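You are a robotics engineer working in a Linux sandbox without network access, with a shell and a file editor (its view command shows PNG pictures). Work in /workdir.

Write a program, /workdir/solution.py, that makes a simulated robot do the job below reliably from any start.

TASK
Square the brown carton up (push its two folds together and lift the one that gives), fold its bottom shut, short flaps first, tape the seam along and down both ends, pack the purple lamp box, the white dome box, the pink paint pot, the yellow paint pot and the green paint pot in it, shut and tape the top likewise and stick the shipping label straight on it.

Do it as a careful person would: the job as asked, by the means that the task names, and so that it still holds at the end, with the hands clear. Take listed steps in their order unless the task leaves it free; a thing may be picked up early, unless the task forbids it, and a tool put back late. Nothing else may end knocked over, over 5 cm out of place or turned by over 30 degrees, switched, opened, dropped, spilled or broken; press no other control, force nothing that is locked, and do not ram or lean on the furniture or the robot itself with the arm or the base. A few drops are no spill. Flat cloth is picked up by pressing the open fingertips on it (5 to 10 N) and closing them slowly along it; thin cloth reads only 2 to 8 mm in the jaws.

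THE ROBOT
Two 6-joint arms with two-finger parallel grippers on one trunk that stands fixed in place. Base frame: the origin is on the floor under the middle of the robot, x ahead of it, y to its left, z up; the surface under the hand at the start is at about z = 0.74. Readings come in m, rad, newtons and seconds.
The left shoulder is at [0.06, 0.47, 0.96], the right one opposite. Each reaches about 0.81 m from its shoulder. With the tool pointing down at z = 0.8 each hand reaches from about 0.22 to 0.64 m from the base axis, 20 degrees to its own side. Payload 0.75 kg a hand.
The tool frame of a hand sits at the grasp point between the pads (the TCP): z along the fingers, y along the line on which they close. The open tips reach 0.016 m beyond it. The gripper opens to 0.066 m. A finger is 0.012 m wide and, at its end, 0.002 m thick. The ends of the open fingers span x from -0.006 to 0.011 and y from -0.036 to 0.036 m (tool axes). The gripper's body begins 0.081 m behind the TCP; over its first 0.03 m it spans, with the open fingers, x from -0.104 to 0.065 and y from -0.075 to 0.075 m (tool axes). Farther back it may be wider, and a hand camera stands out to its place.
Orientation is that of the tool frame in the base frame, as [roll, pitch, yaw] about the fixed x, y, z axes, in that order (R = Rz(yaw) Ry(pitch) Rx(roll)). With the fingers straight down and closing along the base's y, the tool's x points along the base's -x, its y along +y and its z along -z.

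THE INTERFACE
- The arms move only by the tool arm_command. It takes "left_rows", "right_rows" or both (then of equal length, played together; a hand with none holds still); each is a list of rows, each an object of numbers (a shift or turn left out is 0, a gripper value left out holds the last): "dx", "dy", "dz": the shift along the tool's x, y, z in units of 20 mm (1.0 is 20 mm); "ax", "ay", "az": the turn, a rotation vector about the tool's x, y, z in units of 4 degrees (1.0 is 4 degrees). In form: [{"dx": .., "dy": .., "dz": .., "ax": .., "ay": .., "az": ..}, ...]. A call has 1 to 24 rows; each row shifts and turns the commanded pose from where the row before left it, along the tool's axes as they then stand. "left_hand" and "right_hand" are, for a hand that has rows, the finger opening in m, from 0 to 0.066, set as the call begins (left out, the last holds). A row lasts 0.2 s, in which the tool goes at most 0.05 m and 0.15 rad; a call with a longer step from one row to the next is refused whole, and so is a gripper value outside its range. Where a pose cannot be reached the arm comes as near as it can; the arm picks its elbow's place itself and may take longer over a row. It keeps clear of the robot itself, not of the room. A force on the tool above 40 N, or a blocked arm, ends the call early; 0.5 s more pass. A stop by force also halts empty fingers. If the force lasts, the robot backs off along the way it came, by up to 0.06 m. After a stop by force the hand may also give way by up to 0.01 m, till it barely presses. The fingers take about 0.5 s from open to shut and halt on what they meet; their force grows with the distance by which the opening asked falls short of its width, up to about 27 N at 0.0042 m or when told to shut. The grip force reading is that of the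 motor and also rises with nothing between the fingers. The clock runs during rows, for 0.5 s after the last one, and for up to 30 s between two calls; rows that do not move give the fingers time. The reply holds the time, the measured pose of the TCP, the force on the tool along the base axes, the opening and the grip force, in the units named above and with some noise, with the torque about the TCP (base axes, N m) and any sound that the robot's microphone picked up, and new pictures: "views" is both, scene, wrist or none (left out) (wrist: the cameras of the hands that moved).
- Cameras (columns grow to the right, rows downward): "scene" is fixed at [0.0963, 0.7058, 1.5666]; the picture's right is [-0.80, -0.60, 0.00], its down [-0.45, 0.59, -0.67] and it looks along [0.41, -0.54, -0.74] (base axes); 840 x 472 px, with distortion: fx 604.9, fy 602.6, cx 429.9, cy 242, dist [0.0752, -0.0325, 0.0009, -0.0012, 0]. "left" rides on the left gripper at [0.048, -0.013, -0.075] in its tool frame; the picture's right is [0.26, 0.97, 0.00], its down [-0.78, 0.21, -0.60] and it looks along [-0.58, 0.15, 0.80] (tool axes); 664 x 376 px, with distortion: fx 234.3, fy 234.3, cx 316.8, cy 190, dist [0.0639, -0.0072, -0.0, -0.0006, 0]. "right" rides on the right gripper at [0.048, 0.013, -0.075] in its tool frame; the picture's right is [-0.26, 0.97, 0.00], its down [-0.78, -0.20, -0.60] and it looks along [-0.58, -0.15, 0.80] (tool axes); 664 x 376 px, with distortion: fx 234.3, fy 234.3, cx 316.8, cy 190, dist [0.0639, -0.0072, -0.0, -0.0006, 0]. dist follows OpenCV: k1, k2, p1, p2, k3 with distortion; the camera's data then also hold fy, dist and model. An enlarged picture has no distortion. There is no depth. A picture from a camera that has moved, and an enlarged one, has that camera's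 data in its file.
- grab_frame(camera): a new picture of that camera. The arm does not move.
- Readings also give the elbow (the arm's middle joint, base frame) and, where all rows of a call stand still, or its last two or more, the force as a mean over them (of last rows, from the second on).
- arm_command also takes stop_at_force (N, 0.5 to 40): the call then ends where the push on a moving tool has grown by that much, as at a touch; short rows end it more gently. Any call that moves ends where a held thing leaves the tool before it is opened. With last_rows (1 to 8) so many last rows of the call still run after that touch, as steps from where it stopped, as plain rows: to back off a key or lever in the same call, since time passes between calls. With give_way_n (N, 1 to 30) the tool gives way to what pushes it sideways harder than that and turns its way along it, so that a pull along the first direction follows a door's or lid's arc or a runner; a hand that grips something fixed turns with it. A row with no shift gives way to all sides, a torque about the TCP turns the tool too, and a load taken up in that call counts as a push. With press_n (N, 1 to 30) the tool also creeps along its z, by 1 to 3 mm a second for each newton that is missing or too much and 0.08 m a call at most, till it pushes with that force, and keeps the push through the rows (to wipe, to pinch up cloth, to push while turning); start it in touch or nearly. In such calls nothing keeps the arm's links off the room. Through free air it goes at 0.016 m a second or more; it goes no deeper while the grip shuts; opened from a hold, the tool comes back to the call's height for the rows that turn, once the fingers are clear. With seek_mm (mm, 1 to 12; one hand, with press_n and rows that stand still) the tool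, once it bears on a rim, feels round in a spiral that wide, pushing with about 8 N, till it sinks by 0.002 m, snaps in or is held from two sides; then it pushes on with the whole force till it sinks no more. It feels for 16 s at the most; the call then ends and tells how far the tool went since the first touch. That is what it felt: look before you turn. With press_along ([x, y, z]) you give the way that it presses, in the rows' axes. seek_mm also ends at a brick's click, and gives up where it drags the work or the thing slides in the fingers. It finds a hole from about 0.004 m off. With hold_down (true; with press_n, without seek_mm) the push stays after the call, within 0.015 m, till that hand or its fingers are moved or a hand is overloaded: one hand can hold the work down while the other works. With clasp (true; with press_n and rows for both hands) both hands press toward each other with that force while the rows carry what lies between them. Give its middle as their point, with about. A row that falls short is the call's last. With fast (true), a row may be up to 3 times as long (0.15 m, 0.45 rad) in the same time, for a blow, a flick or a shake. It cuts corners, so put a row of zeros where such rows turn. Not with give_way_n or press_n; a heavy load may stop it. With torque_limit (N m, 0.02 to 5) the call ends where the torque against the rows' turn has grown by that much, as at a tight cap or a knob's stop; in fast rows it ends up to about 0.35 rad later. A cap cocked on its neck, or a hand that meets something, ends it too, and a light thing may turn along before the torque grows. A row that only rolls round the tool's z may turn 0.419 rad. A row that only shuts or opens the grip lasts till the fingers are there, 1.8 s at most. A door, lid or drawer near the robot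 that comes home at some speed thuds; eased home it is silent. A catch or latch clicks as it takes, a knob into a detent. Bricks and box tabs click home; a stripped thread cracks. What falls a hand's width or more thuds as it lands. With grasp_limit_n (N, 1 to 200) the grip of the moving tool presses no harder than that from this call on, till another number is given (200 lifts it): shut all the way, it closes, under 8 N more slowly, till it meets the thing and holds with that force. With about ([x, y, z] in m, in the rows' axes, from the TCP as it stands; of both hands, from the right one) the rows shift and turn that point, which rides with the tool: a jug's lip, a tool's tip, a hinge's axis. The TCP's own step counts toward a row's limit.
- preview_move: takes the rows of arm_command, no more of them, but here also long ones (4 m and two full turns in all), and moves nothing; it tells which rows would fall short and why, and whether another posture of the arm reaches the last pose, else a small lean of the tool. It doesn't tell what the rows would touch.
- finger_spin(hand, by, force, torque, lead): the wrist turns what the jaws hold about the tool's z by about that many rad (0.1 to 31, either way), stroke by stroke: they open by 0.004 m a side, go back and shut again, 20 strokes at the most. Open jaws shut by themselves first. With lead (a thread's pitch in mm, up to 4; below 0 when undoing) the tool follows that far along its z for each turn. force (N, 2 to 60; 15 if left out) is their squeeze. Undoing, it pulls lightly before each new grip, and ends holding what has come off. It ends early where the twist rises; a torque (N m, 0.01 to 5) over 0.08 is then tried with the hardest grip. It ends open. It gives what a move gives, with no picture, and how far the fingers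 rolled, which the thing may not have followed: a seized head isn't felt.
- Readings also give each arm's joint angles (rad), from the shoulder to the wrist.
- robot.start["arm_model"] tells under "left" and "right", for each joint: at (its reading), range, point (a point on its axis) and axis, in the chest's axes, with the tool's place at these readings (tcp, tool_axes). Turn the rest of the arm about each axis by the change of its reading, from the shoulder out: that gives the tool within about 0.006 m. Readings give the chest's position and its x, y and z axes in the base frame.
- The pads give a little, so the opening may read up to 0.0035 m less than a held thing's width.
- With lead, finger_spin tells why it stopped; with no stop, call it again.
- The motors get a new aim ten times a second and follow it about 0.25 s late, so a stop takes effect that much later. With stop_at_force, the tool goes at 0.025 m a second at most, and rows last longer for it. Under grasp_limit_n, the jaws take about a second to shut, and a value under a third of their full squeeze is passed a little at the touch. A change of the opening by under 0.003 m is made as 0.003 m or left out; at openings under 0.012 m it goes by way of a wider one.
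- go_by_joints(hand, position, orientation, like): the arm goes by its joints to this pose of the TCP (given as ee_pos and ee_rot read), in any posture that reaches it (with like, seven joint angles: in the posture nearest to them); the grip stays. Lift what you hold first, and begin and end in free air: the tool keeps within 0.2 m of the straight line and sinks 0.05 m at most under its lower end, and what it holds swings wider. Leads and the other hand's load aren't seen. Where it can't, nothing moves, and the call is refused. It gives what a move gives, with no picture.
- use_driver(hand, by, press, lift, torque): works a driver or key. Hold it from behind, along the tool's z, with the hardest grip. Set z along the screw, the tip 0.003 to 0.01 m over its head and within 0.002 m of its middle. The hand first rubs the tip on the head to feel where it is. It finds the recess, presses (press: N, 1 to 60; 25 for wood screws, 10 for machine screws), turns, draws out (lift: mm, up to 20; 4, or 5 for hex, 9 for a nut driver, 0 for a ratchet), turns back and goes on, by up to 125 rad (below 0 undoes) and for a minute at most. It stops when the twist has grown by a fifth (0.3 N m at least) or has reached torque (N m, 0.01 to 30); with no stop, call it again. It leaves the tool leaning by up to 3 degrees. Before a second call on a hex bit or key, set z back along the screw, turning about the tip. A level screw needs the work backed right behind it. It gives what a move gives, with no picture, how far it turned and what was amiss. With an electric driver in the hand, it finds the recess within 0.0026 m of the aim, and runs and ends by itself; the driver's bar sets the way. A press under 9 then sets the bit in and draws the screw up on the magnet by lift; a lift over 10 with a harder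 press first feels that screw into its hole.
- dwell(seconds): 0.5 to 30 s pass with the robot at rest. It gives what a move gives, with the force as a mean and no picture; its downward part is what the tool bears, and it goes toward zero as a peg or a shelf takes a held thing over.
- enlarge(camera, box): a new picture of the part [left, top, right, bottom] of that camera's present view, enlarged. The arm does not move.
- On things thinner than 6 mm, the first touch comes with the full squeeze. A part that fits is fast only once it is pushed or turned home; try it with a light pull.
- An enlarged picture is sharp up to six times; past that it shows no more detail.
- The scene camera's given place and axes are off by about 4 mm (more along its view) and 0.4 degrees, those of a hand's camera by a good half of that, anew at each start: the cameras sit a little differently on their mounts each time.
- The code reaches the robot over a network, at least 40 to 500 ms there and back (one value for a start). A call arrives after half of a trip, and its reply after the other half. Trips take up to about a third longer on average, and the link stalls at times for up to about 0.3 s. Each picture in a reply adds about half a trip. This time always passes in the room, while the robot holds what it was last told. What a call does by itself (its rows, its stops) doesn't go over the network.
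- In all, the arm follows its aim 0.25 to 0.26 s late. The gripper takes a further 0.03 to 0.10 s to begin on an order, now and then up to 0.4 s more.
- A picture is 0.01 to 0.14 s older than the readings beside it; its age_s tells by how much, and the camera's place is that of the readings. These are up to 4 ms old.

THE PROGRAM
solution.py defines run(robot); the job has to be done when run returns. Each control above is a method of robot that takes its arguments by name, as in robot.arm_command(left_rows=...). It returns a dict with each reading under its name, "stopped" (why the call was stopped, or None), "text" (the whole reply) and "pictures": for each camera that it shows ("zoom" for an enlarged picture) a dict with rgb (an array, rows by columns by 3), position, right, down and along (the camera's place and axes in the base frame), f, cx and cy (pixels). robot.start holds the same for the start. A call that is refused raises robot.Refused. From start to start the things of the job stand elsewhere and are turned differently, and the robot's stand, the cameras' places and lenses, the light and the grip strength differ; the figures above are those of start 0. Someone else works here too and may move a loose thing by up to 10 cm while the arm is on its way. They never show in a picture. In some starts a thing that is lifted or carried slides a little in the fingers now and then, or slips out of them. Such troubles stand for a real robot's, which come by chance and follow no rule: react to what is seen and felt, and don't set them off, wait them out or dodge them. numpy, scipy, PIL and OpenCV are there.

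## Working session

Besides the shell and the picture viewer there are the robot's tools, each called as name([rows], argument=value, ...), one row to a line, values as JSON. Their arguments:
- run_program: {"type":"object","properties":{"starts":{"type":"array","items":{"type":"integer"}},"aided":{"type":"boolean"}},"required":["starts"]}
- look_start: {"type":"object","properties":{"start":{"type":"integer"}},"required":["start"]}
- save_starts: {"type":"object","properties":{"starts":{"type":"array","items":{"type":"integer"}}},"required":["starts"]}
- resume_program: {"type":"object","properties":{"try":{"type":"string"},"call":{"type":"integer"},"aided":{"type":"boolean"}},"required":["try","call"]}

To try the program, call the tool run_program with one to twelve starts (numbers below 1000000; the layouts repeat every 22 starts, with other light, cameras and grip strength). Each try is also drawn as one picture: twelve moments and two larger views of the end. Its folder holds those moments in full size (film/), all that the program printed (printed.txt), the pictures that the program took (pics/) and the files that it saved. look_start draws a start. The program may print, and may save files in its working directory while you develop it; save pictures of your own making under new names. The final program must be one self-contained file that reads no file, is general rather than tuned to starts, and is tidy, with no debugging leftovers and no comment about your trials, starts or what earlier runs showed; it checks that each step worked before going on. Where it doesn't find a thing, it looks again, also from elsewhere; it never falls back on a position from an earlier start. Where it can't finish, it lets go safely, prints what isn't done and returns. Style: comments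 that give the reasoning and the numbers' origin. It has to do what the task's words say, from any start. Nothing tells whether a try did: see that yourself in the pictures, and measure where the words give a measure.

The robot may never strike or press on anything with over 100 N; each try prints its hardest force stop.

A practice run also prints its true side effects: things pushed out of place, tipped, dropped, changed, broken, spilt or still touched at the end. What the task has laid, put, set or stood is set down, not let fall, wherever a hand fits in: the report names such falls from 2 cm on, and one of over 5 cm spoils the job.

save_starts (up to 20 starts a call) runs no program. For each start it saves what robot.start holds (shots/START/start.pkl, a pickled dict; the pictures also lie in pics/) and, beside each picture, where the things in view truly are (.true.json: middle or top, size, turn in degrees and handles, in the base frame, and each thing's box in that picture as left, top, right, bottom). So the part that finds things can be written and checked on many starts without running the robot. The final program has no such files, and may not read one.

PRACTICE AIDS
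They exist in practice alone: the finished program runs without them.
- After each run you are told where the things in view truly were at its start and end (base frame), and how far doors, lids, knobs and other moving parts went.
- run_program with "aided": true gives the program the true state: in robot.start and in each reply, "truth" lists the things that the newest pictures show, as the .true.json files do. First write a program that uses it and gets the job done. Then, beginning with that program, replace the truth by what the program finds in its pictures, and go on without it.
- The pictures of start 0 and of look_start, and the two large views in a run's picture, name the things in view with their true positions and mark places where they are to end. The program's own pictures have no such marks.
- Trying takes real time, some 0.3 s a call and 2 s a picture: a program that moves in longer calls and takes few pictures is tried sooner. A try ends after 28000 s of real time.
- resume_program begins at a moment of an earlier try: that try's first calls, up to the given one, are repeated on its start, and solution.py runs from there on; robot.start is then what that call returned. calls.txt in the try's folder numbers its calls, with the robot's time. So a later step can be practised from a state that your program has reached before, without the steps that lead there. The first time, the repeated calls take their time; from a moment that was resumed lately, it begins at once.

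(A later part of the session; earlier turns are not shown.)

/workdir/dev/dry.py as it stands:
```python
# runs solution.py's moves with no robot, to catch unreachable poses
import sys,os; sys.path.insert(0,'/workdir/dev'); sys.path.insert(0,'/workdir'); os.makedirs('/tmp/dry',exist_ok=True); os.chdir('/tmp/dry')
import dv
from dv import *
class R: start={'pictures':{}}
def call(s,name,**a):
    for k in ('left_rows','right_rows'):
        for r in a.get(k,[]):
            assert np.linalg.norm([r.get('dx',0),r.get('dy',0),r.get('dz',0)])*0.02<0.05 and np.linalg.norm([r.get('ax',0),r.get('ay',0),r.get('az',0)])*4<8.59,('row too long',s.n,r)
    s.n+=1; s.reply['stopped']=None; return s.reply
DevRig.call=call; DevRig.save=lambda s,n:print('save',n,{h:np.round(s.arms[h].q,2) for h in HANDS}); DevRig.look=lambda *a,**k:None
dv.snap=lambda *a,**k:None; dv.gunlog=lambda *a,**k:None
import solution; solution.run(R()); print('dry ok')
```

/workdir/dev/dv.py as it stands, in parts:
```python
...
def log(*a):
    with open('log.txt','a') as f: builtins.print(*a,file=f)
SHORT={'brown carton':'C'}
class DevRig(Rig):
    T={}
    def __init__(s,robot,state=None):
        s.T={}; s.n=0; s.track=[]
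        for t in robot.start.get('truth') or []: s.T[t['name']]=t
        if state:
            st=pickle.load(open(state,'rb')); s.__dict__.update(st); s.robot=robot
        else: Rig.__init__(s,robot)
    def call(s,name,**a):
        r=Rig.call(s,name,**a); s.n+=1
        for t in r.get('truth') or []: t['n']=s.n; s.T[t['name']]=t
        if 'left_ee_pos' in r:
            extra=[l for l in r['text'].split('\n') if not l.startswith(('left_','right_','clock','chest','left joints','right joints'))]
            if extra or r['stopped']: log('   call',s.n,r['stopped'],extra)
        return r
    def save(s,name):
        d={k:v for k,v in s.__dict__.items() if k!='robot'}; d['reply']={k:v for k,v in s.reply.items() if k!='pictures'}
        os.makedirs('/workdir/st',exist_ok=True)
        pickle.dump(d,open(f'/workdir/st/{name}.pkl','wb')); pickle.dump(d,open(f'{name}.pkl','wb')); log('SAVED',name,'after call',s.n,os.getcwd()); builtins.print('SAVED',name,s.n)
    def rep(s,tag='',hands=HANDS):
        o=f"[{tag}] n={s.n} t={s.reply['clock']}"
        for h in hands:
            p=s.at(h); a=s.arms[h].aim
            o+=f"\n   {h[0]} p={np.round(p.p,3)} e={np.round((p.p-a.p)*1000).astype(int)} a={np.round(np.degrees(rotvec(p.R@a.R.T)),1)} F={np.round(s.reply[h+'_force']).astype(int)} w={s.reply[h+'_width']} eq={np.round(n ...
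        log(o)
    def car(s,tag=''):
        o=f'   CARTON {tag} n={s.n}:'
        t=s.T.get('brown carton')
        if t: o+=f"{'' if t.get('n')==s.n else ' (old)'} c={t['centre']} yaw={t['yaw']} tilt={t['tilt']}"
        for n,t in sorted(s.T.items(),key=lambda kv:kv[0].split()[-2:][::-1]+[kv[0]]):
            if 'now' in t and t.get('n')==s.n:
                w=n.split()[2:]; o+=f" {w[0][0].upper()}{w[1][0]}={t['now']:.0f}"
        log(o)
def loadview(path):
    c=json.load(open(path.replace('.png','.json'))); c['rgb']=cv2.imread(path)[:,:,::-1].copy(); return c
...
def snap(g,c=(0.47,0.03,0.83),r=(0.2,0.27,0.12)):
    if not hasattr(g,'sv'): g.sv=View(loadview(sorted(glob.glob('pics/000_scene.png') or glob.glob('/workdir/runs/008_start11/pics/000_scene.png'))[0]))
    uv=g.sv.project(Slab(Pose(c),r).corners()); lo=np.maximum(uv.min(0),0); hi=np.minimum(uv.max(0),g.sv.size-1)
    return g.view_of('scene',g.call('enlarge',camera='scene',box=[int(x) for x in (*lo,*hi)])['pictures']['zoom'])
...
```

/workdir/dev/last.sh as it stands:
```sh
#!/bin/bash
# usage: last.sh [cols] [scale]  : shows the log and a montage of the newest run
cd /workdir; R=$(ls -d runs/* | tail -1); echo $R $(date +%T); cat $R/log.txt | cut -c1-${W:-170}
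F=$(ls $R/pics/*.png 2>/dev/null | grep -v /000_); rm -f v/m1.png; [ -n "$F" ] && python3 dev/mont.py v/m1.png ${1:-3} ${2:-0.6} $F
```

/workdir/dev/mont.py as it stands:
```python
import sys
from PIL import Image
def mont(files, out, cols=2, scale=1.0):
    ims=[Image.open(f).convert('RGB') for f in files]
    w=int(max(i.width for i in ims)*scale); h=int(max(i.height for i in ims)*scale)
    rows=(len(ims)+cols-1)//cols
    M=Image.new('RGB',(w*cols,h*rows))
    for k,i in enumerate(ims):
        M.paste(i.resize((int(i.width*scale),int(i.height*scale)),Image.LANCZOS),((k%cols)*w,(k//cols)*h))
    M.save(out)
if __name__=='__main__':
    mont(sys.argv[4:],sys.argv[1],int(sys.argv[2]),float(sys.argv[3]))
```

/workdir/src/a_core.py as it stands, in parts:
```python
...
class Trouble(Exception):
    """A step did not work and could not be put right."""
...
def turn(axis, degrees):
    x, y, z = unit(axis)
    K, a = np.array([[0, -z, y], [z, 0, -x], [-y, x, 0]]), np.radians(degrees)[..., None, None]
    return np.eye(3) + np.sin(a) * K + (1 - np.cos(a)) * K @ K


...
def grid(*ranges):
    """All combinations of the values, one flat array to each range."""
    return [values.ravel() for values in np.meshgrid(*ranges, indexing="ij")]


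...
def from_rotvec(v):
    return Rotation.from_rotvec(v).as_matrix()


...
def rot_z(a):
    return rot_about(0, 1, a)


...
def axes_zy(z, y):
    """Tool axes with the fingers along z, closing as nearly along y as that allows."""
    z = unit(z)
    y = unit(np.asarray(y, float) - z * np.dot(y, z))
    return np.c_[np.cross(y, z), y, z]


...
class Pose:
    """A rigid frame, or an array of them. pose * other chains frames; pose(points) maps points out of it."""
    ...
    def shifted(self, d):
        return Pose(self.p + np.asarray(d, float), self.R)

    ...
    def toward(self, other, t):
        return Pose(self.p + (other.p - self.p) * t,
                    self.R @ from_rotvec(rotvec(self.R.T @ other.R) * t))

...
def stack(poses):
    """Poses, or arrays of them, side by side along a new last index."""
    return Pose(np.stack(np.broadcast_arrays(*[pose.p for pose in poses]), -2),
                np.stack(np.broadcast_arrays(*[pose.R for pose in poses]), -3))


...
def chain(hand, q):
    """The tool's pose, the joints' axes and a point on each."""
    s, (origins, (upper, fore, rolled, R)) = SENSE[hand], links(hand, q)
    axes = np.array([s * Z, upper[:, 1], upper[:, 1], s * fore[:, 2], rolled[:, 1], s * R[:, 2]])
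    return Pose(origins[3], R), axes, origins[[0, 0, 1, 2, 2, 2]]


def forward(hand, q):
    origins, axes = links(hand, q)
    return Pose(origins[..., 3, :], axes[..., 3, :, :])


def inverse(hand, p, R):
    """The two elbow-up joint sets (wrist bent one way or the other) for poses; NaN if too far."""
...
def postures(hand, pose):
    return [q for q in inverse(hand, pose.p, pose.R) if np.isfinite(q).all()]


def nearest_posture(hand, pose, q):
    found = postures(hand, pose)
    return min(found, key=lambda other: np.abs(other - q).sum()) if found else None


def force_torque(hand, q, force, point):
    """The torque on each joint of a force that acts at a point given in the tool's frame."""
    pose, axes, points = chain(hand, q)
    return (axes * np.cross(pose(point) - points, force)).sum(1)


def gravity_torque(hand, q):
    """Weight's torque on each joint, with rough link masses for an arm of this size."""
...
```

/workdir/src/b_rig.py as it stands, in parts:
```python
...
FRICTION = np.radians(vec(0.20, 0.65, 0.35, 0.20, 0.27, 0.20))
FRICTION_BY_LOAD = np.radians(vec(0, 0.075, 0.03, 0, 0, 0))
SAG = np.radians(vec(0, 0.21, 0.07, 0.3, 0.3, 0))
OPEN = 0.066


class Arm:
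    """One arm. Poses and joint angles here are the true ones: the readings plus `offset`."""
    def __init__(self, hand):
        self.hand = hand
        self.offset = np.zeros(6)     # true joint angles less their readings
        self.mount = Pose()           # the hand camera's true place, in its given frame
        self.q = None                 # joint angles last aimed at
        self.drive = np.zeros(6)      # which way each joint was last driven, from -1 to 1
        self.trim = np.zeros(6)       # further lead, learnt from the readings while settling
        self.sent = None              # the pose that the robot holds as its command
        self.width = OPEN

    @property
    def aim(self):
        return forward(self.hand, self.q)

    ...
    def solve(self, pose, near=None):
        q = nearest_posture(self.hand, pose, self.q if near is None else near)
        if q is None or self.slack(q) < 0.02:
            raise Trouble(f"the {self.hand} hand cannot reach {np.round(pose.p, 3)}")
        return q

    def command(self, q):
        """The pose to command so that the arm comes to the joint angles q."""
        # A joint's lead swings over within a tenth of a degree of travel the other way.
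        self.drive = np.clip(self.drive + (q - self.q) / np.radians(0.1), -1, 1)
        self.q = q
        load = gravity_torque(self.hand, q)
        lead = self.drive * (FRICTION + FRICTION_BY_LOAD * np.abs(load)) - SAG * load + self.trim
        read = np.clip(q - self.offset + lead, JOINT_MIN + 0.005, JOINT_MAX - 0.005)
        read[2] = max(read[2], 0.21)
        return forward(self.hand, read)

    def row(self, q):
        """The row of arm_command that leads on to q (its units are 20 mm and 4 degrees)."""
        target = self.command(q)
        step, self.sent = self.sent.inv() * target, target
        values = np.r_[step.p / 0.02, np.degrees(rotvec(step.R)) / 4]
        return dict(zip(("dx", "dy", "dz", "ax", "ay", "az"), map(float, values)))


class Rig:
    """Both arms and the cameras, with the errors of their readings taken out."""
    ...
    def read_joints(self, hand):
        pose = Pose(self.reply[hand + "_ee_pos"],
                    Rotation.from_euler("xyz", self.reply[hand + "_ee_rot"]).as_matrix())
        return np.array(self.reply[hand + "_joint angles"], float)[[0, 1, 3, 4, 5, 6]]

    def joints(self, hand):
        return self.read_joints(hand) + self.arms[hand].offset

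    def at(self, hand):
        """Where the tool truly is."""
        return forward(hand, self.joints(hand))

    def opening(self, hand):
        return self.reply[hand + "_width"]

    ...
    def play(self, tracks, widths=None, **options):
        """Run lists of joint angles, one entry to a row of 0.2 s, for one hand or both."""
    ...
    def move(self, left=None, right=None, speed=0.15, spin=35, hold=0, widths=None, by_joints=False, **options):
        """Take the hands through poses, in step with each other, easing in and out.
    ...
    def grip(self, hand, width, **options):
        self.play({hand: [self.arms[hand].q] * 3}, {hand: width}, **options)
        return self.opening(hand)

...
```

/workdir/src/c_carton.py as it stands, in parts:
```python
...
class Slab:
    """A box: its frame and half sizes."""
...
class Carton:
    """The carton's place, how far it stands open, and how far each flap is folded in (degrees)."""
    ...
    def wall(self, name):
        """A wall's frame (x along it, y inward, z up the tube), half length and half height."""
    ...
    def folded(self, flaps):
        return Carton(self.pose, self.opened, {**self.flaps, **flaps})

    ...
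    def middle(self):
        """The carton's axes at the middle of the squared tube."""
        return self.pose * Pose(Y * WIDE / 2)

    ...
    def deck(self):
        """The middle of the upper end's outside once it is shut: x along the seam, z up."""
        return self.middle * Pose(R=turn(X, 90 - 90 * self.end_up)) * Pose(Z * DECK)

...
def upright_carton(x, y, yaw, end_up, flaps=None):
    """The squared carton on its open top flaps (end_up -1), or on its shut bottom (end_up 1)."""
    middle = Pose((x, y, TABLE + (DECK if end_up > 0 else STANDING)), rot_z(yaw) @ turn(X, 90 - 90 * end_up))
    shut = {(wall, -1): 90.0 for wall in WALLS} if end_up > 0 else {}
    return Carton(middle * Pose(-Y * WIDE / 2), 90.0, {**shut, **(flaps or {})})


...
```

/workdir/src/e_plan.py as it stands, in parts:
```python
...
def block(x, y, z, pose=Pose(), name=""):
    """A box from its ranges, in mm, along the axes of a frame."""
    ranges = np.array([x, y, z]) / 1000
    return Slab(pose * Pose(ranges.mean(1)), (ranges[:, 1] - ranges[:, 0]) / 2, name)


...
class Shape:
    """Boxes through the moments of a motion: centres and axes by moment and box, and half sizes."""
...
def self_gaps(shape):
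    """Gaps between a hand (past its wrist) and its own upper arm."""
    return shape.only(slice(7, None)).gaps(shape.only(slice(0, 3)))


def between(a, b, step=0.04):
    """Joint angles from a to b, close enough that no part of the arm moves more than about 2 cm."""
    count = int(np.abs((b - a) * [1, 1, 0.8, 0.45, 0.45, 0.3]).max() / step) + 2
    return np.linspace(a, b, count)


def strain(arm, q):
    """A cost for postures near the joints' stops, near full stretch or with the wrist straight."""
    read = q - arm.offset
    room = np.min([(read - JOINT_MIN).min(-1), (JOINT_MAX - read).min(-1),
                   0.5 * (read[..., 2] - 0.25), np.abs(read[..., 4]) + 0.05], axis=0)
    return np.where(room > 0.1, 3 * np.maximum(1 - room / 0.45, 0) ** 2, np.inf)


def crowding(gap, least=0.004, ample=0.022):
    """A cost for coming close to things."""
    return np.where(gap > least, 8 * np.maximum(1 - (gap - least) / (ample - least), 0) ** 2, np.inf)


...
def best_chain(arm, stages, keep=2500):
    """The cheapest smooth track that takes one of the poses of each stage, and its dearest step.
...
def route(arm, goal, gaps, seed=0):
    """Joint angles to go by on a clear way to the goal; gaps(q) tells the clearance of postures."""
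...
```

```bash
cd /workdir
python3 - <<'E'
s=open('src/b_rig.py').read()
s=s.replace('''OPEN = 0.066
''','''GIVE = np.radians(vec(0.25, 0.21, 0.25, 1.0, 1.0, 4.5))      # how far a joint yields to 1 N m from outside
OPEN = 0.066
TIP = vec(0.0045, 0, 0.016)       # midway between the fingertips, in the tool's frame
DOWN = axes_zy(-Z, Y)
''')
s=s.replace('''        self.width = OPEN

''','''        self.width = OPEN
        self.load = []                # what it carries, as boxes in the tool's frame
        self.weight = (0.0, TIP)      # the weight of that (N), and where it acts

''',1)
s=s.replace('''    def command(self, q):''','''    def pressing(self, q, force, point=TIP):
        """The angles to aim at so that, held at q by what it touches, the tool exerts this force."""
        return q + GIVE * force_torque(self.hand, q, force, point)

    def command(self, q):''')
s=s.replace('''        load = gravity_torque(self.hand, q)
        lead = self.drive * (FRICTION + FRICTION_BY_LOAD * np.abs(load)) - SAG * load + self.trim
''','''        own, carried = gravity_torque(self.hand, q), force_torque(self.hand, q, -Z * self.weight[0], self.weight[1])
        lead = self.drive * (FRICTION + FRICTION_BY_LOAD * np.abs(own + carried)) - SAG * own - GIVE * carried + self.trim
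''')
s=s.replace('''        target = self.command(q)
        step, self.sent = self.sent.inv() * target, target
''','''        target = self.command(q)
        # A swing of the lead can overrun a row's limit (50 mm, 8.6 degrees); the next row makes it up.
        excess = max(np.array(self.sent.gap(target)) / (0.049, 8.4))
        if excess > 1:
            target = self.sent.toward(target, 1 / excess)
        step, self.sent = self.sent.inv() * target, target
''')
open('src/b_rig.py','w').write(s)

s=open('dev/dv.py').read()
s=s.replace('''class DevRig(Rig):''','''class DevRig(Job):''').replace('''            st=pickle.load(open(state,'rb')); s.__dict__.update(st); s.robot=robot
        else: Rig.__init__(s,robot)''','''            st=pickle.load(open(state,'rb')); s.blank(); s.__dict__.update(st); s.robot=robot
            for a in s.arms.values():
                for k,v in Arm(a.hand).__dict__.items(): a.__dict__.setdefault(k,v)
        else: Job.__init__(s,robot)''')
s=s.replace('''            extra=[l''','''            with open('rec.pkl','ab') as f: pickle.dump([(h,nearest_posture(h,s.arms[h].sent,s.read_joints(h)),s.read_joints(h),s.arms[h].q-s.arms[h].offset,s.arms[h].drive,s.arms[h].weight,r[h+'_force'],r[h+'_wrist_torque'],s.n) for h in HANDS if s.arms[h].sent is not None],f)
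            extra=[l''')
s=s.replace('''def loadview(path):''','''    def true_carton(s):
        t=s.T['brown carton']; P={k[13:]:v for k,v in s.T.items() if k.startswith('brown carton ') and 'pivot' in v}
        fresh={k:v for k,v in P.items() if v.get('n')==t.get('n')}
        x=rot_z(np.radians(t['yaw']+180))[:,0]
        z=[-np.array(v['axis']) if False else np.array(v['axis']) for k,v in fresh.items() if k.endswith('wall')]
        return t,fresh
def loadview(path):''')
open('dev/dv.py','w').write(s)
E
cat > src/g_job.py <<'E'


# ------------------------------------------------------------ the work cell

STATION = (0.39, -0.03, np.radians(132))

GUN = [block((-153, -22), (-29, -6), (-22, 18)), block((-17, 91), (-28, 46), (-29, 29)),
       block((0, 74), (-45, 63), (-29, 29)), block((-40, 95), (-47, 20), (-29, -25)),
       block((80, 122), (-56, 20), (-29, 27)), block((116, 152), (-66, -27), (-29, 27))]
ROLLER, ROLLER_RADIUS = vec(0.140, -0.054, 0), 0.012
SIZES = {"lamp": (105, 36, 32), "dome": (52, 52, 40), "pink": (46, 46, 40), "yellow": (46, 46, 40),
         "green": (46, 46, 40), "feeder": (120, 118, 75), "label": (76, 114, 2)}
PARTS = {name: [Slab(Pose(), np.array(size) / 2000)] for name, size in SIZES.items()}
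PARTS["gun"] = GUN


def placed(pose, slabs):
    return [Slab(pose * slab.pose, slab.half, slab.name) for slab in slabs]


def leanings(most=60, step=10, spin=15):
    """Tool axes that lean up to `most` degrees any way from straight down, at any roll."""
    a, b, roll = grid(np.arange(-most, most + 1, step), np.arange(-most, most + 1, step), np.arange(0, 360, spin))
    near = np.hypot(a, b) <= most
    return from_rotvec(np.radians(np.c_[a, b, 0 * a][near])) @ turn(Z, roll[near]) @ DOWN


def tip_at(point, R):
    return Pose(point - R @ TIP, R)


def touching(point, push, R, opening=0.0):
    """The tool's pose when the foremost corner of its fingertips just touches a face."""
    corner = 0.0055 * np.abs(R[..., 0] @ push) + (opening / 2 + 0.002) * np.abs(R[..., 1] @ push)
    return tip_at(point - corner[..., None] * push, R)


class Cell(Rig):
    """The robot with what it knows of the things round it."""

    def __init__(self, robot):
        super().__init__(robot)
        self.blank()

    def blank(self):
        self.things = {}
        self.carton = None
        self.room = list(ROOM)

    def obstacles(self, hand, without=(), other_arm=True):
        slabs = self.room + [slab for name, pose in self.things.items() if name not in without
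                             for slab in placed(pose, PARTS[name])]
        if self.carton and "carton" not in without:
            slabs = slabs + [slab for slab in self.carton.slabs() if slab.name not in without]
        if other_arm:
            other = self.left if hand == "right" else self.right
            shape = Shape.arm(other.hand, other.q, max(other.width, 0.02), other.load)
            slabs = slabs + [Slab(Pose(p, R), half) for p, R, half in zip(shape.p[0], shape.R[0], shape.half)]
        return slabs

    def gaps(self, hand, slabs, opening, load=None, tips=0):
        """A function that tells how near an arm comes to these boxes, or to itself, at postures."""
        fixed, load = Shape.of(slabs), self.arms[hand].load if load is None else load

        def least(q):
            shape = Shape.arm(hand, q, opening, load, tips)
            return np.minimum(shape.gaps(fixed, 0.04), self_gaps(shape))
        return least

    def go(self, hand, q, opening=None, speed=0.2, spin=38, without=()):
        """Take an arm to a posture by a clear way."""
        arm = self.arms[hand]
        widest = max(self.opening(hand), opening or 0)
        way = route(arm, q, self.gaps(hand, self.obstacles(hand, without), widest))
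        self.move(**{hand: way}, speed=speed, spin=spin, widths={hand: opening})

    def park(self, hand, opening=None):
        side = -SENSE[hand]
        self.go(hand, postures(hand, Pose((0.36, side * 0.42, 1.06), DOWN))[0], opening)

    def settle(self, hand):
        """Take out what the joints still lack of their aim."""
        arm = self.arms[hand]
        for _ in range(3):
            if self.at(hand).gap(arm.aim)[0] < 0.0015:
                break
            arm.trim = np.clip(arm.trim + 0.9 * (arm.q - self.joints(hand)), -0.03, 0.03)
            self.play({hand: [arm.q] * 2})

    def bears(self, hand):
        """The torque from outside on each joint, told by how far it is held off its aim."""
        return (self.joints(hand) - self.arms[hand].q) / GIVE


class Job(Cell):

    def stand_up(self, wall, end):
        """Pinch the upper flap of the lying tube and stand the tube up at the station, that end up."""
        arm, lying = self.right, self.carton
        goal = upright_carton(*STATION, end)
        flap, _ = lying.flap(wall, end)
        along, slant, roll = grid([-0.03, -0.015, 0, 0.015, 0.03], np.arange(-50, 51, 10), [0, 180])
        grips = tip_at(np.outer(along, X) + Z * (FLAP - 0.028), turn(Y, slant) @ DOWN @ turn(Z, roll))
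        back = Pose(-Z * 0.06)
        first, last = flap * grips, goal.flap(wall, end)[0] * grips
        room = self.obstacles("right", ["carton"], other_arm=False)
        gaps = [self.gaps("right", room + [s for s in carton.slabs() if s.name != (wall, end)], 0.04) for carton in (lying, goal)]
        steps = [first * back, first] + [first] * 0
        q = inverse("right", *(lambda P: (P.p, P.R))(stack([first * back, first, last, last * back])))
        tried = []
        for i, (a, b) in ((i, ab) for i in range(len(along)) for ab in ((0, 0), (0, 1), (1, 0), (1, 1))):
            track = np.r_[q[a, i, :2], q[b, i, 2:]]
            if np.isfinite(track).all():
                cost = (strain(arm, track).max() + crowding(min(gaps[0](track[:2]).min(), gaps[1](track[2:]).min()))
                        + 0.3 * np.abs(track[2] - track[1])[3:].sum() + 20 * abs(along[i]))
                tried.append((cost, i, track))
        for cost, i, track in sorted(tried, key=lambda t: t[0])[:12]:
            load = placed(first[i].inv(), lying.slabs())
            way = self.swing("right", track[1], track[2], first[i].inv()(lying.middle.p), load)
            if self.gaps("right", room[1:], 0.004, load)(way).min() > 0.01:
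                break
        else:
            raise Trouble("there is no room to stand the carton up")
        log("stand", cost, along[i], slant[i], roll[i], np.round(track, 2))
        self.go("right", track[0], 0.04)
        self.move(right=first[i], speed=0.08)
        self.grip("right", 0.0)
        arm.weight = (1.5, first[i].inv()(lying.middle.p))
        self.move(right=list(way), speed=0.1, spin=25)
        arm.weight = (0.0, TIP)
        self.move(right=last[i].shifted(-0.001 * Z), speed=0.04)
        self.grip("right", 0.04)
        self.move(right=(last * back)[i], speed=0.1)
        self.carton = goal

    def swing(self, hand, start, end, point, load, count=20):
        """Joint angles that turn a load over: the wrist's joints go straight while its middle goes
        straight too, just high enough for it to clear the table."""
        a, b = forward(hand, start)(point), forward(hand, end)(point)
        corners = np.concatenate([slab.corners() for slab in load])
        way, q = [], start.copy()
        for t in np.linspace(0, 1, count):
            q = np.r_[q[:3], (start + (end - start) * t)[3:]]
            goal = a + (b - a) * t
            for _ in range(8):
                pose, axes, points = chain(hand, q)
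                p = pose(point)
                goal[2] = max(TABLE + 0.025 + p[2] - pose(corners)[:, 2].min(), a[2] + (b[2] - a[2]) * t)
                q[:3] += np.clip(np.linalg.solve(np.cross(axes[:3], p - points[:3]).T, goal - p), -0.2, 0.2)
            way.append(q.copy())
        return np.array(way)

    def flap_track(self, hand, wall, opposite, angles, radius):
        """Joint angles with which the shut fingers push a flap in through these angles."""
        end, stages = self.carton.end_up, []
        inward = self.carton.wall(wall)[0].R[:, 1]
        other_half = Slab(Pose(self.carton.deck.p + inward * 0.49 + Z * 0.2, axes_zy(Z, inward)), (0.5, 0.5, 0.5))
        room = self.obstacles(hand, ["carton"], other_arm=False) + [other_half]
        for angle, off in [(angles[0], 0.03)] + [(angle, 0) for angle in angles]:
            carton = self.carton.folded({(wall, end): angle, (opposite, end): angle})
            frame, _ = carton.flap(wall, end)
            push, R = frame.R[:, 1], carton.deck.R @ leanings()
            R = R[R[..., 2] @ push > 0.35]
            own = [slab for slab in carton.slabs() if slab.name in ((wall, end), (wall, 0))]
            to_own = self.gaps(hand, own, 0, tips=2)
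            to_rest = self.gaps(hand, room + [slab for slab in carton.slabs() if slab.name not in ((wall, end), (wall, 0))], 0)
            stages.append((touching(frame((0, -BOARD / 2 - off, radius + off / 2)), push, R), 0.5 * (1 - R[..., 2] @ push),
                           lambda q, a=to_own, b=to_rest: crowding(a(q), -0.0025, 0.003) / 4 + crowding(b(q), 0.003)))
        return best_chain(self.arms[hand], stages)[0]

    def push_flaps(self, walls, angles, radius, rest, seconds):
        """Fold two facing flaps in together, so that their pushes cancel, and let their creases set."""
        tracks = {"left": self.flap_track("left", *walls, angles, radius),
                  "right": self.flap_track("right", *walls[::-1], angles, radius)}
        for hand in HANDS:
            self.go(hand, tracks[hand][0], 0.0)
        poses = {hand: [forward(hand, q) for q in track] for hand, track in tracks.items()}
        self.move(poses["left"][1:], poses["right"][1:], speed=0.06, spin=25)
        self.note("pushed")
        self.call("dwell", seconds=seconds)
        back = [i + 1 for i, angle in enumerate(angles) if angle > rest - 30][::-1][1:]
        self.move(*([poses[hand][i] for i in back] + [poses[hand][back[-1]].shifted(Z * 0.04)] for hand in HANDS), speed=0.06, spin=25)
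        self.carton = self.carton.folded({(wall, self.carton.end_up): rest for wall in walls})

    def fold_flaps(self):
        self.push_flaps(("left", "right"), (-5, 20, 45, 70, 90, 110, 125, 140, 152), 0.05, 90, 15)
        self.note("short")
        self.see_carton()
        for hand in HANDS:
            self.park(hand)
        far = "back" if self.carton.end_up < 0 else "front"
        self.push_flaps((far, "front" if far == "back" else "back"), (-5, 20, 45, 70, 97), 0.06, 53, 15)
        self.note("long")
        self.see_carton()
E
cat >> dev/dv.py <<'E'
NAMES={'lamp':'purple lamp box','dome':'white dome box','pink':'pink paint pot','yellow':'yellow paint pot','green':'green paint pot','feeder':'label feeder','label':'shipping label'}
def things_from_truth(g):
    for k,n in list(NAMES.items())+[('gun',n) for n in g.T if 'tape gun' in n]:
        if n in g.T: t=g.T[n]; g.things[k]=Pose(t['centre'],turn(Z,t['yaw']))
def carton_from_truth(g):
    "fits the carton's frame to the true places of its parts; flaps that are not listed keep their angle"
    n=max(v.get('n',0) for k,v in g.T.items() if k.startswith('brown carton'))
    P={k[13:]:v for k,v in g.T.items() if k.startswith('brown carton ') and 'pivot' in v and v.get('n',0)==n}
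    C=Carton(Pose(),g.carton.opened,g.carton.flaps)
    for k,v in P.items():
        w=k.split()
        if w[1]=='wall': C.opened=v['now'] if w[0]!='back' else 180-v['now']
        else: C.flaps[w[0],1 if w[1]=='top' else -1]=v['now']
    S={s.name:s for s in C.slabs()}; a=[]; b=[]
    for k,v in P.items():
        w=k.split(); e={'wall':0,'top':1,'bottom':-1}[w[1]]
        a.append(S[w[0],e].pose.p); b.append(v['centre'])
        if e: a.append(C.flap(w[0],e)[0].p); b.append(v['pivot'])
    if g.T['brown carton'].get('n',0)==n: a.append(S['front',0].pose.p); b.append(g.T['brown carton']['centre'])
    a,b=np.array(a),np.array(b); R=Rotation.align_vectors(b-b.mean(0),a-a.mean(0))[0].as_matrix()
    C.pose=Pose(b.mean(0)-R@a.mean(0),R); return C
def _see(g,*a,**k):
    g.carton=carton_from_truth(g); things_from_truth(g); m=g.carton.middle
    log('   truth carton',np.round(m.p,4),'x',np.round(m.R[:,0],3),'z',np.round(m.R[:,2],3),g.carton.opened)
DevRig.see_carton=_see
def _note(g,tag): g.rep(tag); g.car()
DevRig.note=_note
E
sed -i 's/^DevRig.call=call;/DevRig.see_carton=lambda *a,**k:None; DevRig.call=call;/' dev/dry.py
cat > solution.py <<'E'
import sys; sys.path.insert(0,'/workdir/dev')
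from dv import *
def run(robot):
    g=DevRig(robot,'/workdir/st/sq91.pkl')
    g.carton=Carton(Pose([0.483,-0.003,0.829],LYING)*Pose(-Y*WIDE/2),91); things_from_truth(g); g.see_carton()
    g.room.append(block((700,900),(-250,250),(740,1000)))
    g.move(right=g.right.aim.shifted([0,-0.06,0.08]))
    g.park('left')
    g.stand_up('back',-1); g.note('stood'); g.see_carton(); snap(g,(0.40,0,0.88)); g.save('stood')
    g.fold_flaps(); snap(g,(0.40,0,0.88)); g.save('roof')
E
rm -f /tmp/dry/log.txt; time python3 dev/dry.py; head -8 /tmp/dry/log.txt
```

```text
Traceback (most recent call last):
  File "/workdir/dev/dry.py", line 13, in <module>
    import solution; solution.run(R()); print('dry ok')
                     ~~~~~~~~~~~~^^^^^
  File "/workdir/solution.py", line 9, in run
    g.stand_up('back',-1); g.note('stood'); g.see_carton(); snap(g,(0.40,0,0.88)); g.save('stood')
    ~~~~~~~~~~^^^^^^^^^^^
  File "/workdir/src/g_job.py", line 123, in stand_up
    raise Trouble("there is no room to stand the carton up")
dv.Trouble: there is no room to stand the carton up

real	0m0.720s
user	0m0.706s
sys	0m0.119s
head: cannot open '/tmp/dry/log.txt' for reading: No such file or directory
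```

```bash
cd /workdir; cat > /tmp/g.py <<'E'
import sys; sys.path.insert(0,'/workdir/dev')
from dv import *
class R: start={'pictures':{}}
g=DevRig(R(),'/workdir/st/sq91.pkl')
g.carton=Carton(Pose([0.483,-0.003,0.829],LYING)*Pose(-Y*WIDE/2),91); things_from_truth(g)
print({k:v.p for k,v in g.things.items()})
lying=g.carton; goal=upright_carton(*STATION,-1); flap,_=lying.flap('back',-1)
print(flap.p,flap.R, goal.flap('back',-1)[0].p)
for sl in (-40,-20,0,20,40):
  for roll in (0,180):
    gr=tip_at(Z*(FLAP-0.028), turn(Y, sl) @ DOWN @ turn(Z, roll))
    a,b=flap*gr,goal.flap('back',-1)[0]*gr
    print(sl,roll,np.round(postures('right',a),2).tolist(),np.round(postures('right',b),2).tolist())
E
python3 /tmp/g.py
```

```text
{'lamp': array([ 0.445, -0.481,  0.756]), 'dome': array([ 0.313, -0.424,  0.76 ]), 'pink': array([0.404, 0.252, 0.76 ]), 'yellow': array([0.43 , 0.347, 0.76 ]), 'green': array([0.457, 0.494, 0.76 ]), 'feeder': array([0.581, 0.34 , 0.777]), 'label': array([0.555, 0.34 , 0.815]), 'gun': array([ 0.559, -0.336,  0.769])}
[ 0.432 -0.     0.916] [[-0.  0. -1.]
 [ 1.  0. -0.]
 [ 0. -1.  0.]] [0.4547 0.0282 0.927 ]
-40 0 [[1.16, 0.59, 2.03, -2.62, 1.11, 1.32], [1.16, 0.59, 2.03, 0.52, -1.11, -1.82]] []
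-40 180 [[1.14, 0.58, 2.05, -2.65, 1.11, -1.8], [1.14, 0.58, 2.05, 0.49, -1.11, 1.34]] []
-20 0 [[1.3, 0.68, 1.82, -2.09, 1.21, 1.02], [1.3, 0.68, 1.82, 1.05, -1.21, -2.12]] []
-20 180 [[1.29, 0.67, 1.85, -2.11, 1.22, -2.1], [1.29, 0.67, 1.85, 1.04, -1.22, 1.04]] []
0 0 [[1.36, 0.83, 1.47, -1.71, 1.42, 0.75], [1.36, 0.83, 1.47, 1.43, -1.42, -2.4]] []
0 180 [[1.36, 0.81, 1.52, -1.72, 1.42, -2.37], [1.36, 0.81, 1.52, 1.42, -1.42, 0.77]] []
20 0 [[1.37, 1.07, 0.97, -1.51, 1.7, 0.47], [1.37, 1.07, 0.97, 1.64, -1.7, -2.67]] []
20 180 [[1.37, 1.04, 1.04, -1.5, 1.7, -2.63], [1.37, 1.04, 1.04, 1.64, -1.7, 0.51]] []
40 0 [] []
40 180 [] []
```

```bash
cd /workdir; python3 - <<'E'
s=open('src/g_job.py').read()
a=s.index('    def stand_up'); b=s.index('    def swing')
s=s[:a]+'''    def plan_turn(self, flap, grips, price, goal, opening, pushed=()):
        """Choose one of the left hand's grips on a flap by which the carton can be turned to the goal.

        Returns the postures before, at the first grip, at the last and after it, and the way between."""
        arm, carton = self.left, self.carton
        first, last = (c.flap(*flap)[0] * grips for c in (carton, goal))
        back = Pose(-Z * 0.055)
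        room = self.obstacles("left", ["carton"])
        steps = stack([first * back, first, last, last * back])
        q = inverse("left", steps.p, steps.R)
        costs = []
        for c, ends in ((carton, q[:, :, :2]), (goal, q[:, :, 2:])):
            gaps = self.gaps("left", room + [s for s in c.slabs() if s.name not in (flap, *pushed)], opening)
            cost = strain(arm, ends)
            alive = np.isfinite(cost)
            cost[alive] += crowding(gaps(ends[alive])) if alive.any() else 0
            costs.append(cost.max(2))
        total = costs[0][:, None] + costs[1] + price + 0.3 * np.nan_to_num(np.abs(q[:, None, :, 1] - q[:, :, 2])[..., 3:].sum(-1))
        for best in np.argsort(total, axis=None)[:min(12, np.isfinite(total).sum())]:
            a, b, i = np.unravel_index(best, total.shape)
            track, held = np.r_[q[a, i, :2], q[b, i, 2:]], first[i].inv()
            load = placed(held, carton.slabs())
            way = self.swing("left", track[1], track[2], held(carton.middle.p), load)
            if min(map(arm.slack, way)) > 0.05 and self.gaps("left", room, opening, load)(way).min() > 0.008:
                log("turn", total[a, b, i], grips[i].p, grips[i].R[:, 2], np.round(track, 2))
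                return track, way
        raise Trouble("there is no room to turn the carton")

    def turn_carton(self, track, way, goal, opening):
        arm, (_, first, last, after) = self.left, (forward("left", q) for q in track)
        self.grip("left", 0.0)
        self.note("pinched")
        arm.weight = (1.5, first.inv()(self.carton.middle.p))
        self.move(left=list(way), speed=0.1, spin=25)
        self.note("turned")
        arm.weight = (0.0, TIP)
        self.move(left=last.shifted(-0.001 * Z), speed=0.04)
        self.note("down")
        self.grip("left", opening)
        self.move(left=after, speed=0.1)
        self.carton = goal

    def stand_up(self, wall, end):
        """Pinch the upper flap of the lying tube and stand the tube up at the station, that end up."""
        goal = upright_carton(*STATION, end)
        along, slant, roll = grid([-0.03, -0.015, 0, 0.015, 0.03], np.arange(-60, 61, 10), [0, 180])
        grips = tip_at(np.outer(along, X) + Z * (FLAP - 0.028), turn(Y, slant) @ DOWN @ turn(Z, roll))
        track, way = self.plan_turn((wall, end), grips, 20 * np.abs(along) + (slant / 60) ** 2, goal, 0.04)
        self.go("left", track[0], 0.04)
        self.move(left=forward("left", track[1]), speed=0.08)
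        self.turn_carton(track, way, goal, 0.04)

'''+s[b:]
open('src/g_job.py','w').write(s)
E
sed -i "s/g.park('left')/g.park('right')/" solution.py
rm -f /tmp/dry/log.txt; time python3 dev/dry.py; head -8 /tmp/dry/log.txt
```

```text
save stood {'left': array([ 0.84,  0.28,  1.42, -0.01,  0.75,  0.01]), 'right': array([ 0.17, -0.18,  1.77,  0.  ,  1.55,  0.17])}
save roof {'left': array([ 0.61,  0.6 ,  1.13,  1.04,  1.22, -1.03]), 'right': array([ 1.01,  0.07,  1.77, -0.3 ,  0.65,  2.03])}
dry ok
turn 1.995358835381862 [-0.0082 -0.      0.0721] [-0.6428  0.     -0.766 ] [[ 1.25  0.54  2.17  0.6  -1.2  -1.81]
 [ 1.17  0.61  1.97  0.54 -1.08 -1.85]
 [ 0.84  0.42  1.34 -0.01  0.68  0.01]
 [ 0.84  0.28  1.42 -0.01  0.75  0.01]]
[pinched] n=54 t=140.6
   l p=[0.465 0.311 0.982] e=[105 319  66] a=[ 7.9 88.4  8. ] F=[ 1 -1 -1] w=0.0 eq=[-58.8 -23.6 -17.8   0.2 132.3  13.8] q=[ 0.15  0.2   1.66  0.55  1.23 -1.61]
   r p=[ 0.469 -0.205  0.926] e=[ 109  215 -134] a=[35.2  0.1 -0.2] F=[4 1 0] w=0.0661 eq=[ 10.6  31.8  -7.6  39.5 -30.7  -8.7] q=[0.35 0.37 1.64 0.69 1.01 0.01]
   CARTON  n=54: (old) c=[0.483, -0.004, 0.742] yaw=-90.0 tilt=0
real	0m11.808s
user	0m8.933s
sys	0m3.071s
```

resume_program(try="019_start11", call=49, aided=true)

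```text
start 11: the program crashed; ended at 166 s after 11 calls; force stops 0; side effects: none; picture: runs/049_start11/film.png
truly, at the start (base frame, m): brown carton middle [0.48, 0.085, 0.742], turned -90.0 degrees; purple lamp box middle [0.445, -0.481, 0.756], turned 147.0 degrees; brown carton inside top [0.435, 0.085, 0.828], turned -90.0 degrees; white dome box middle [0.313, -0.424, 0.76], turned 169.0 degrees; pink paint pot middle [0.404, 0.252, 0.76], turned 4.0 degrees; yellow paint pot middle [0.43, 0.347, 0.76], turned -136.0 degrees; green paint pot middle [0.457, 0.494, 0.76], turned -67.0 degrees; shipping label middle [0.555, 0.34, 0.815], turned -90.0 degrees; brown carton back bottom flap middle [0.386, -0.085, 0.752], turned to 0.0 degrees (shut 90.0, open 0.0); brown carton left bottom flap middle [0.39, 0.12, 0.749], turned to 0.0 degrees (shut 90.0, open 0.0); label feeder middle [0.581, 0.34, 0.777], turned -90.0 degrees; brown carton right bottom flap middle [0.39, -0.12, 0.745], turned to -0.0 degrees (shut 90.0, open 0.0); brown carton left wall middle [0.48, 0.12, 0.749], turned to 2.0 degrees (shut 90.0, open 0.0); brown carton front bottom flap middle [0.386, 0.085, 0.742], turned to 0.0 degrees (shut 90.0, open 0.0); brown carton back wall middle [0.48, -0.085, 0.752], turned to 178.0 degrees (shut 90.0, open 0.0); brown carton right wall middle [0.48, -0.12, 0.745], turned to 2.0 degrees (shut 90.0, open 0.0)
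truly, at the end (base frame, m): brown carton middle [0.307, -0.059, 0.876], turned -48.0 degrees; purple lamp box middle [0.445, -0.481, 0.756], turned 147.0 degrees; brown carton inside top [0.372, -0.001, 0.921], turned -48.0 degrees; white dome box middle [0.313, -0.424, 0.76], turned 169.0 degrees; pink paint pot middle [0.404, 0.252, 0.76], turned 4.0 degrees; yellow paint pot middle [0.43, 0.347, 0.76], turned -136.0 degrees; green paint pot middle [0.457, 0.494, 0.76], turned -67.0 degrees; shipping label middle [0.555, 0.34, 0.815], turned -90.0 degrees; brown carton back bottom flap middle [0.458, 0.028, 0.97], turned to 0.6 degrees (shut 90.0, open 0.0); brown carton left bottom flap middle [0.302, 0.076, 0.966], turned to -0.0 degrees (shut 90.0, open 0.0); brown carton back wall middle [0.458, 0.028, 0.876], turned to 102.4 degrees (shut 90.0, open 0.0); brown carton right bottom flap middle [0.464, -0.106, 0.966], turned to -0.0 degrees (shut 90.0, open 0.0); brown carton front bottom flap middle [0.308, -0.058, 0.97], turned to 0.2 degrees (shut 90.0, open 0.0); brown carton left wall middle [0.302, 0.076, 0.876], turned to 77.6 degrees (shut 90.0, open 0.0); brown carton right wall middle [0.464, -0.106, 0.876], turned to 77.6 degrees (shut 90.0, open 0.0); brown carton left top flap middle [0.302, 0.076, 0.787], turned to -0.0 degrees (shut 90.0, open 0.0)
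truly, parts that move: brown carton back bottom flap turns from 90 (shut) to 0 (open) degrees: 0 at the start, -2.3 to 1.2 on the way, 0.6 at the end; brown carton left bottom flap turns from 90 (shut) to 0 (open) degrees: 0 at the start, 0 to 0 on the way, -0 at the end; brown carton right bottom flap turns from 90 (shut) to 0 (open) degrees: -0 at the start, -0 to -0 on the way, -0 at the end; brown carton left wall turns from 90 (shut) to 0 (open) degrees: 2 at the start, 2 to 90.7 on the way, 77.6 at the end; brown carton front bottom flap turns from 90 (shut) to 0 (open) degrees: 0 at the start, 0 to 0.2 on the way, 0.2 at the end; brown carton back wall turns from 90 (shut) to 0 (open) degrees: 178 at the start, 89.3 to 178 on the way, 102.4 at the end; brown carton right wall turns from 90 (shut) to 0 (open) degrees: 2 at the start, 2 to 90.7 on the way, 77.6 at the end; brown carton right top flap turns from 90 (shut) to 0 (open) degrees: -0 at the start, -0 to -0 on the way, -0 at the end
SAVED stood 60
Traceback (most recent call last):
  File "solution.py", line 10, in run
    g.fold_flaps(); snap(g,(0.40,0,0.88)); g.save('roof')
    ~~~~~~~~~~~~^^
  File "/workdir/src/g_job.py", line 199, in fold_flaps
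    self.push_flaps(("left", "right"), (-5, 20, 45, 70, 90, 110, 125, 140, 152), 0.05, 90, 15)
    ~~~~~~~~~~~~~~~^^^^^^^^^^^^^^^^^^^^^^^^^^^^^^^^^^^^^^^^^^^^^^^^^^^^^^^^^^^^^^^^^^^^^^^^^^^
  File "/workdir/src/g_job.py", line 186, in push_flaps
    tracks = {"left": self.flap_track("left", *walls, angles, radius),
                      ~~~~~~~~~~~~~~~^^^^^^^^^^^^^^^^^^^^^^^^^^^^^^^^
  File "/workdir/src/g_job.py", line 182, in flap_track
    return best_chain(self.arms[hand], stages)[0]
           ~~~~~~~~~~^^^^^^^^^^^^^^^^^^^^^^^^^
  File "/workdir/src/e_plan.py", line 136, in best_chain
    raise Trouble(f"the {arm.hand} hand finds no room")
dv.Trouble: the left hand finds no room
```

```bash
cd /workdir; W=200 dev/last.sh 2 0.8 | sed 's/ q=.*//'
```

```text
runs/049_start11 08:14:07
   truth carton [ 0.4828 -0.0037  0.8286] x [-0.007  1.    -0.001] z [ 1.     0.007 -0.001] 90.7
turn 2.0022376658194974 [-0.0082 -0.      0.0721] [-0.6428  0.     -0.766 ] [[ 1.26  0.54  2.16  0.61 -1.2  -1.82]
 [ 1.18  0.62  1.96  0.56 -1.08 -1.86]
 [ 0.84  0.42  1.34 -0.01  0.68  0.01]
 [ 0.84  0.28  1.42 -0.01  0.75  0.01]]
[pinched] n=54 t=152.8
   l p=[ 0.36  -0.009  0.914] e=[ 0  1 -2] a=[ 0.7  0.1 -0.2] F=[-4  4  1] w=0.0024 eq=[-0.2 -0.1  0.3 -0.3  0.5 -0.2]
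   r p=[ 0.359 -0.424  1.058] e=[-1 -4 -2] a=[-0.1  0.5 -0.2] F=[3 0 0] w=0.0661 eq=[-0.6 -0.   0.5 -0.  -0.  -0.4]
   CARTON  n=54: c=[0.483, -0.004, 0.742] yaw=-90.0 tilt=0 Bb=1 Fb=0 Lb=-0 Rb=-0 Bt=0 Bw=89 Lw=91 Rw=91
[turned] n=56 t=159.4
   l p=[0.456 0.026 1.029] e=[ 0  0 -1] a=[0.3 0.1 0.1] F=[-5  7 -3] w=0.0024 eq=[ 0.   0.2 -0.2 -0.3  0.3  0.2]
   r p=[ 0.358 -0.424  1.058] e=[-2 -4 -2] a=[-0.1  0.5 -0.2] F=[2 0 0] w=0.0661 eq=[-0.6 -0.1  0.5 -0.   0.1 -0.4]
   CARTON  n=56: c=[0.309, -0.057, 0.895] yaw=-48.0 tilt=87 Bb=-2 Fb=0 Lb=-0 Rb=-0 Bt=0 Bw=102 Lw=78 Rw=78
[down] n=57 t=161.5
   l p=[0.459 0.022 1.001] e=[-1  0  3] a=[ 0.2 -0.2 -0.1] F=[-4  6  1] w=0.0024 eq=[ 0.2 -0.2 -0.3 -0.4  0.5  0.2]
   r p=[ 0.358 -0.424  1.058] e=[-2 -4 -2] a=[-0.1  0.5 -0.2] F=[2 1 0] w=0.0661 eq=[-0.6 -0.1  0.5 -0.   0.1 -0.4]
   CARTON  n=57: c=[0.307, -0.058, 0.877] yaw=-48.0 tilt=90 Bb=1 Fb=0 Lb=-0 Rb=-0 Bt=0 Bw=102 Lw=78 Rw=78
[stood] n=59 t=165.7
   l p=[0.437 0.048 1.041] e=[1 0 0] a=[ 0.2 -0.   0.1] F=[ 5 -7  1] w=0.0403 eq=[ 0.   0.2 -0.3 -0.3  0.3  0.2]
   r p=[ 0.358 -0.424  1.059] e=[-2 -4 -1] a=[-0.1  0.3 -0.2] F=[2 0 0] w=0.0661 eq=[-0.6 -0.3  0.5 -0.   0.1 -0.4]
   CARTON  n=59: c=[0.307, -0.059, 0.876] yaw=-48.0 tilt=90 Bb=1 Fb=0 Lb=-0 Rb=-0 Bt=0 Bw=102 Lw=78 Rw=78
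   truth carton [ 0.3721 -0.0003  0.8763] x [-0.668  0.744 -0.   ] z [-0. -0. -1.] 77.6
SAVED stood after call 60 /workdir/runs/049_start11
```

```bash
cd /workdir; ls runs/049_start11/film; cat runs/049_start11/calls.txt | tail -14 | cut -c1-150; grep -h CARTON runs/032_start11/log.txt | head -8
```

```text
00_130s.png
01_130s.png
02_141s.png
03_141s.png
04_141s.png
05_149s.png
06_149s.png
07_159s.png
08_159s.png
09_159s.png
10_166s.png
11_166s.png
47 126.1 s arm_command
48 129.8 s arm_command
49 140.6 s dwell
50 142.4 s arm_command
51 144.6 s arm_command
52 149.4 s arm_command
53 151.2 s arm_command
54 152.8 s arm_command
55 156.3 s arm_command
56 159.4 s arm_command
57 161.5 s arm_command
58 164.1 s arm_command
59 165.7 s arm_command
60 166.0 s enlarge
   CARTON  n=53: c=[0.483, -0.004, 0.742] yaw=-90.0 tilt=0 Bb=0 Fb=0 Lb=-0 Rb=-0 Bt=0 Bw=89 Lw=91 Rw=91
   CARTON  n=54: c=[0.475, -0.003, 0.843] yaw=-90.0 tilt=3 Bb=2 Fb=0 Lb=-0 Rb=-0 Bt=0 Bw=90 Lw=90 Rw=90
   CARTON  n=55: c=[0.326, -0.02, 0.903] yaw=-89.0 tilt=87 Bb=-2 Fb=0 Lb=-0 Rb=-0 Bt=0 Bw=90 Lw=90 Rw=90
   CARTON  n=56: c=[0.325, -0.018, 0.876] yaw=-90.0 tilt=90 Bb=0 Fb=0 Lb=-0 Rb=-0 Bt=0 Bw=90 Lw=90 Rw=90
   CARTON  n=57: c=[0.325, -0.018, 0.876] yaw=-90.0 tilt=90 Bb=0 Fb=0 Lb=-0 Rb=-0 Bt=0 Bw=90 Lw=90 Rw=90
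   CARTON  n=58: c=[0.325, -0.018, 0.876] yaw=-90.0 tilt=90 Bb=0 Fb=0 Lb=-0 Rb=-0 Bw=90 Lw=90 Rw=90
   CARTON  n=63: c=[0.325, -0.018, 0.876] yaw=-90.0 tilt=90 Bb=0 Fb=0 Lb=-0 Rb=-0 Rt=-0 Bw=90 Lw=90 Rw=90
   CARTON  n=64: c=[0.325, -0.018, 0.876] yaw=-90.0 tilt=90 Bb=0 Fb=0 Lb=11 Rb=10 Rt=-0 Bw=90 Lw=90 Rw=90
```

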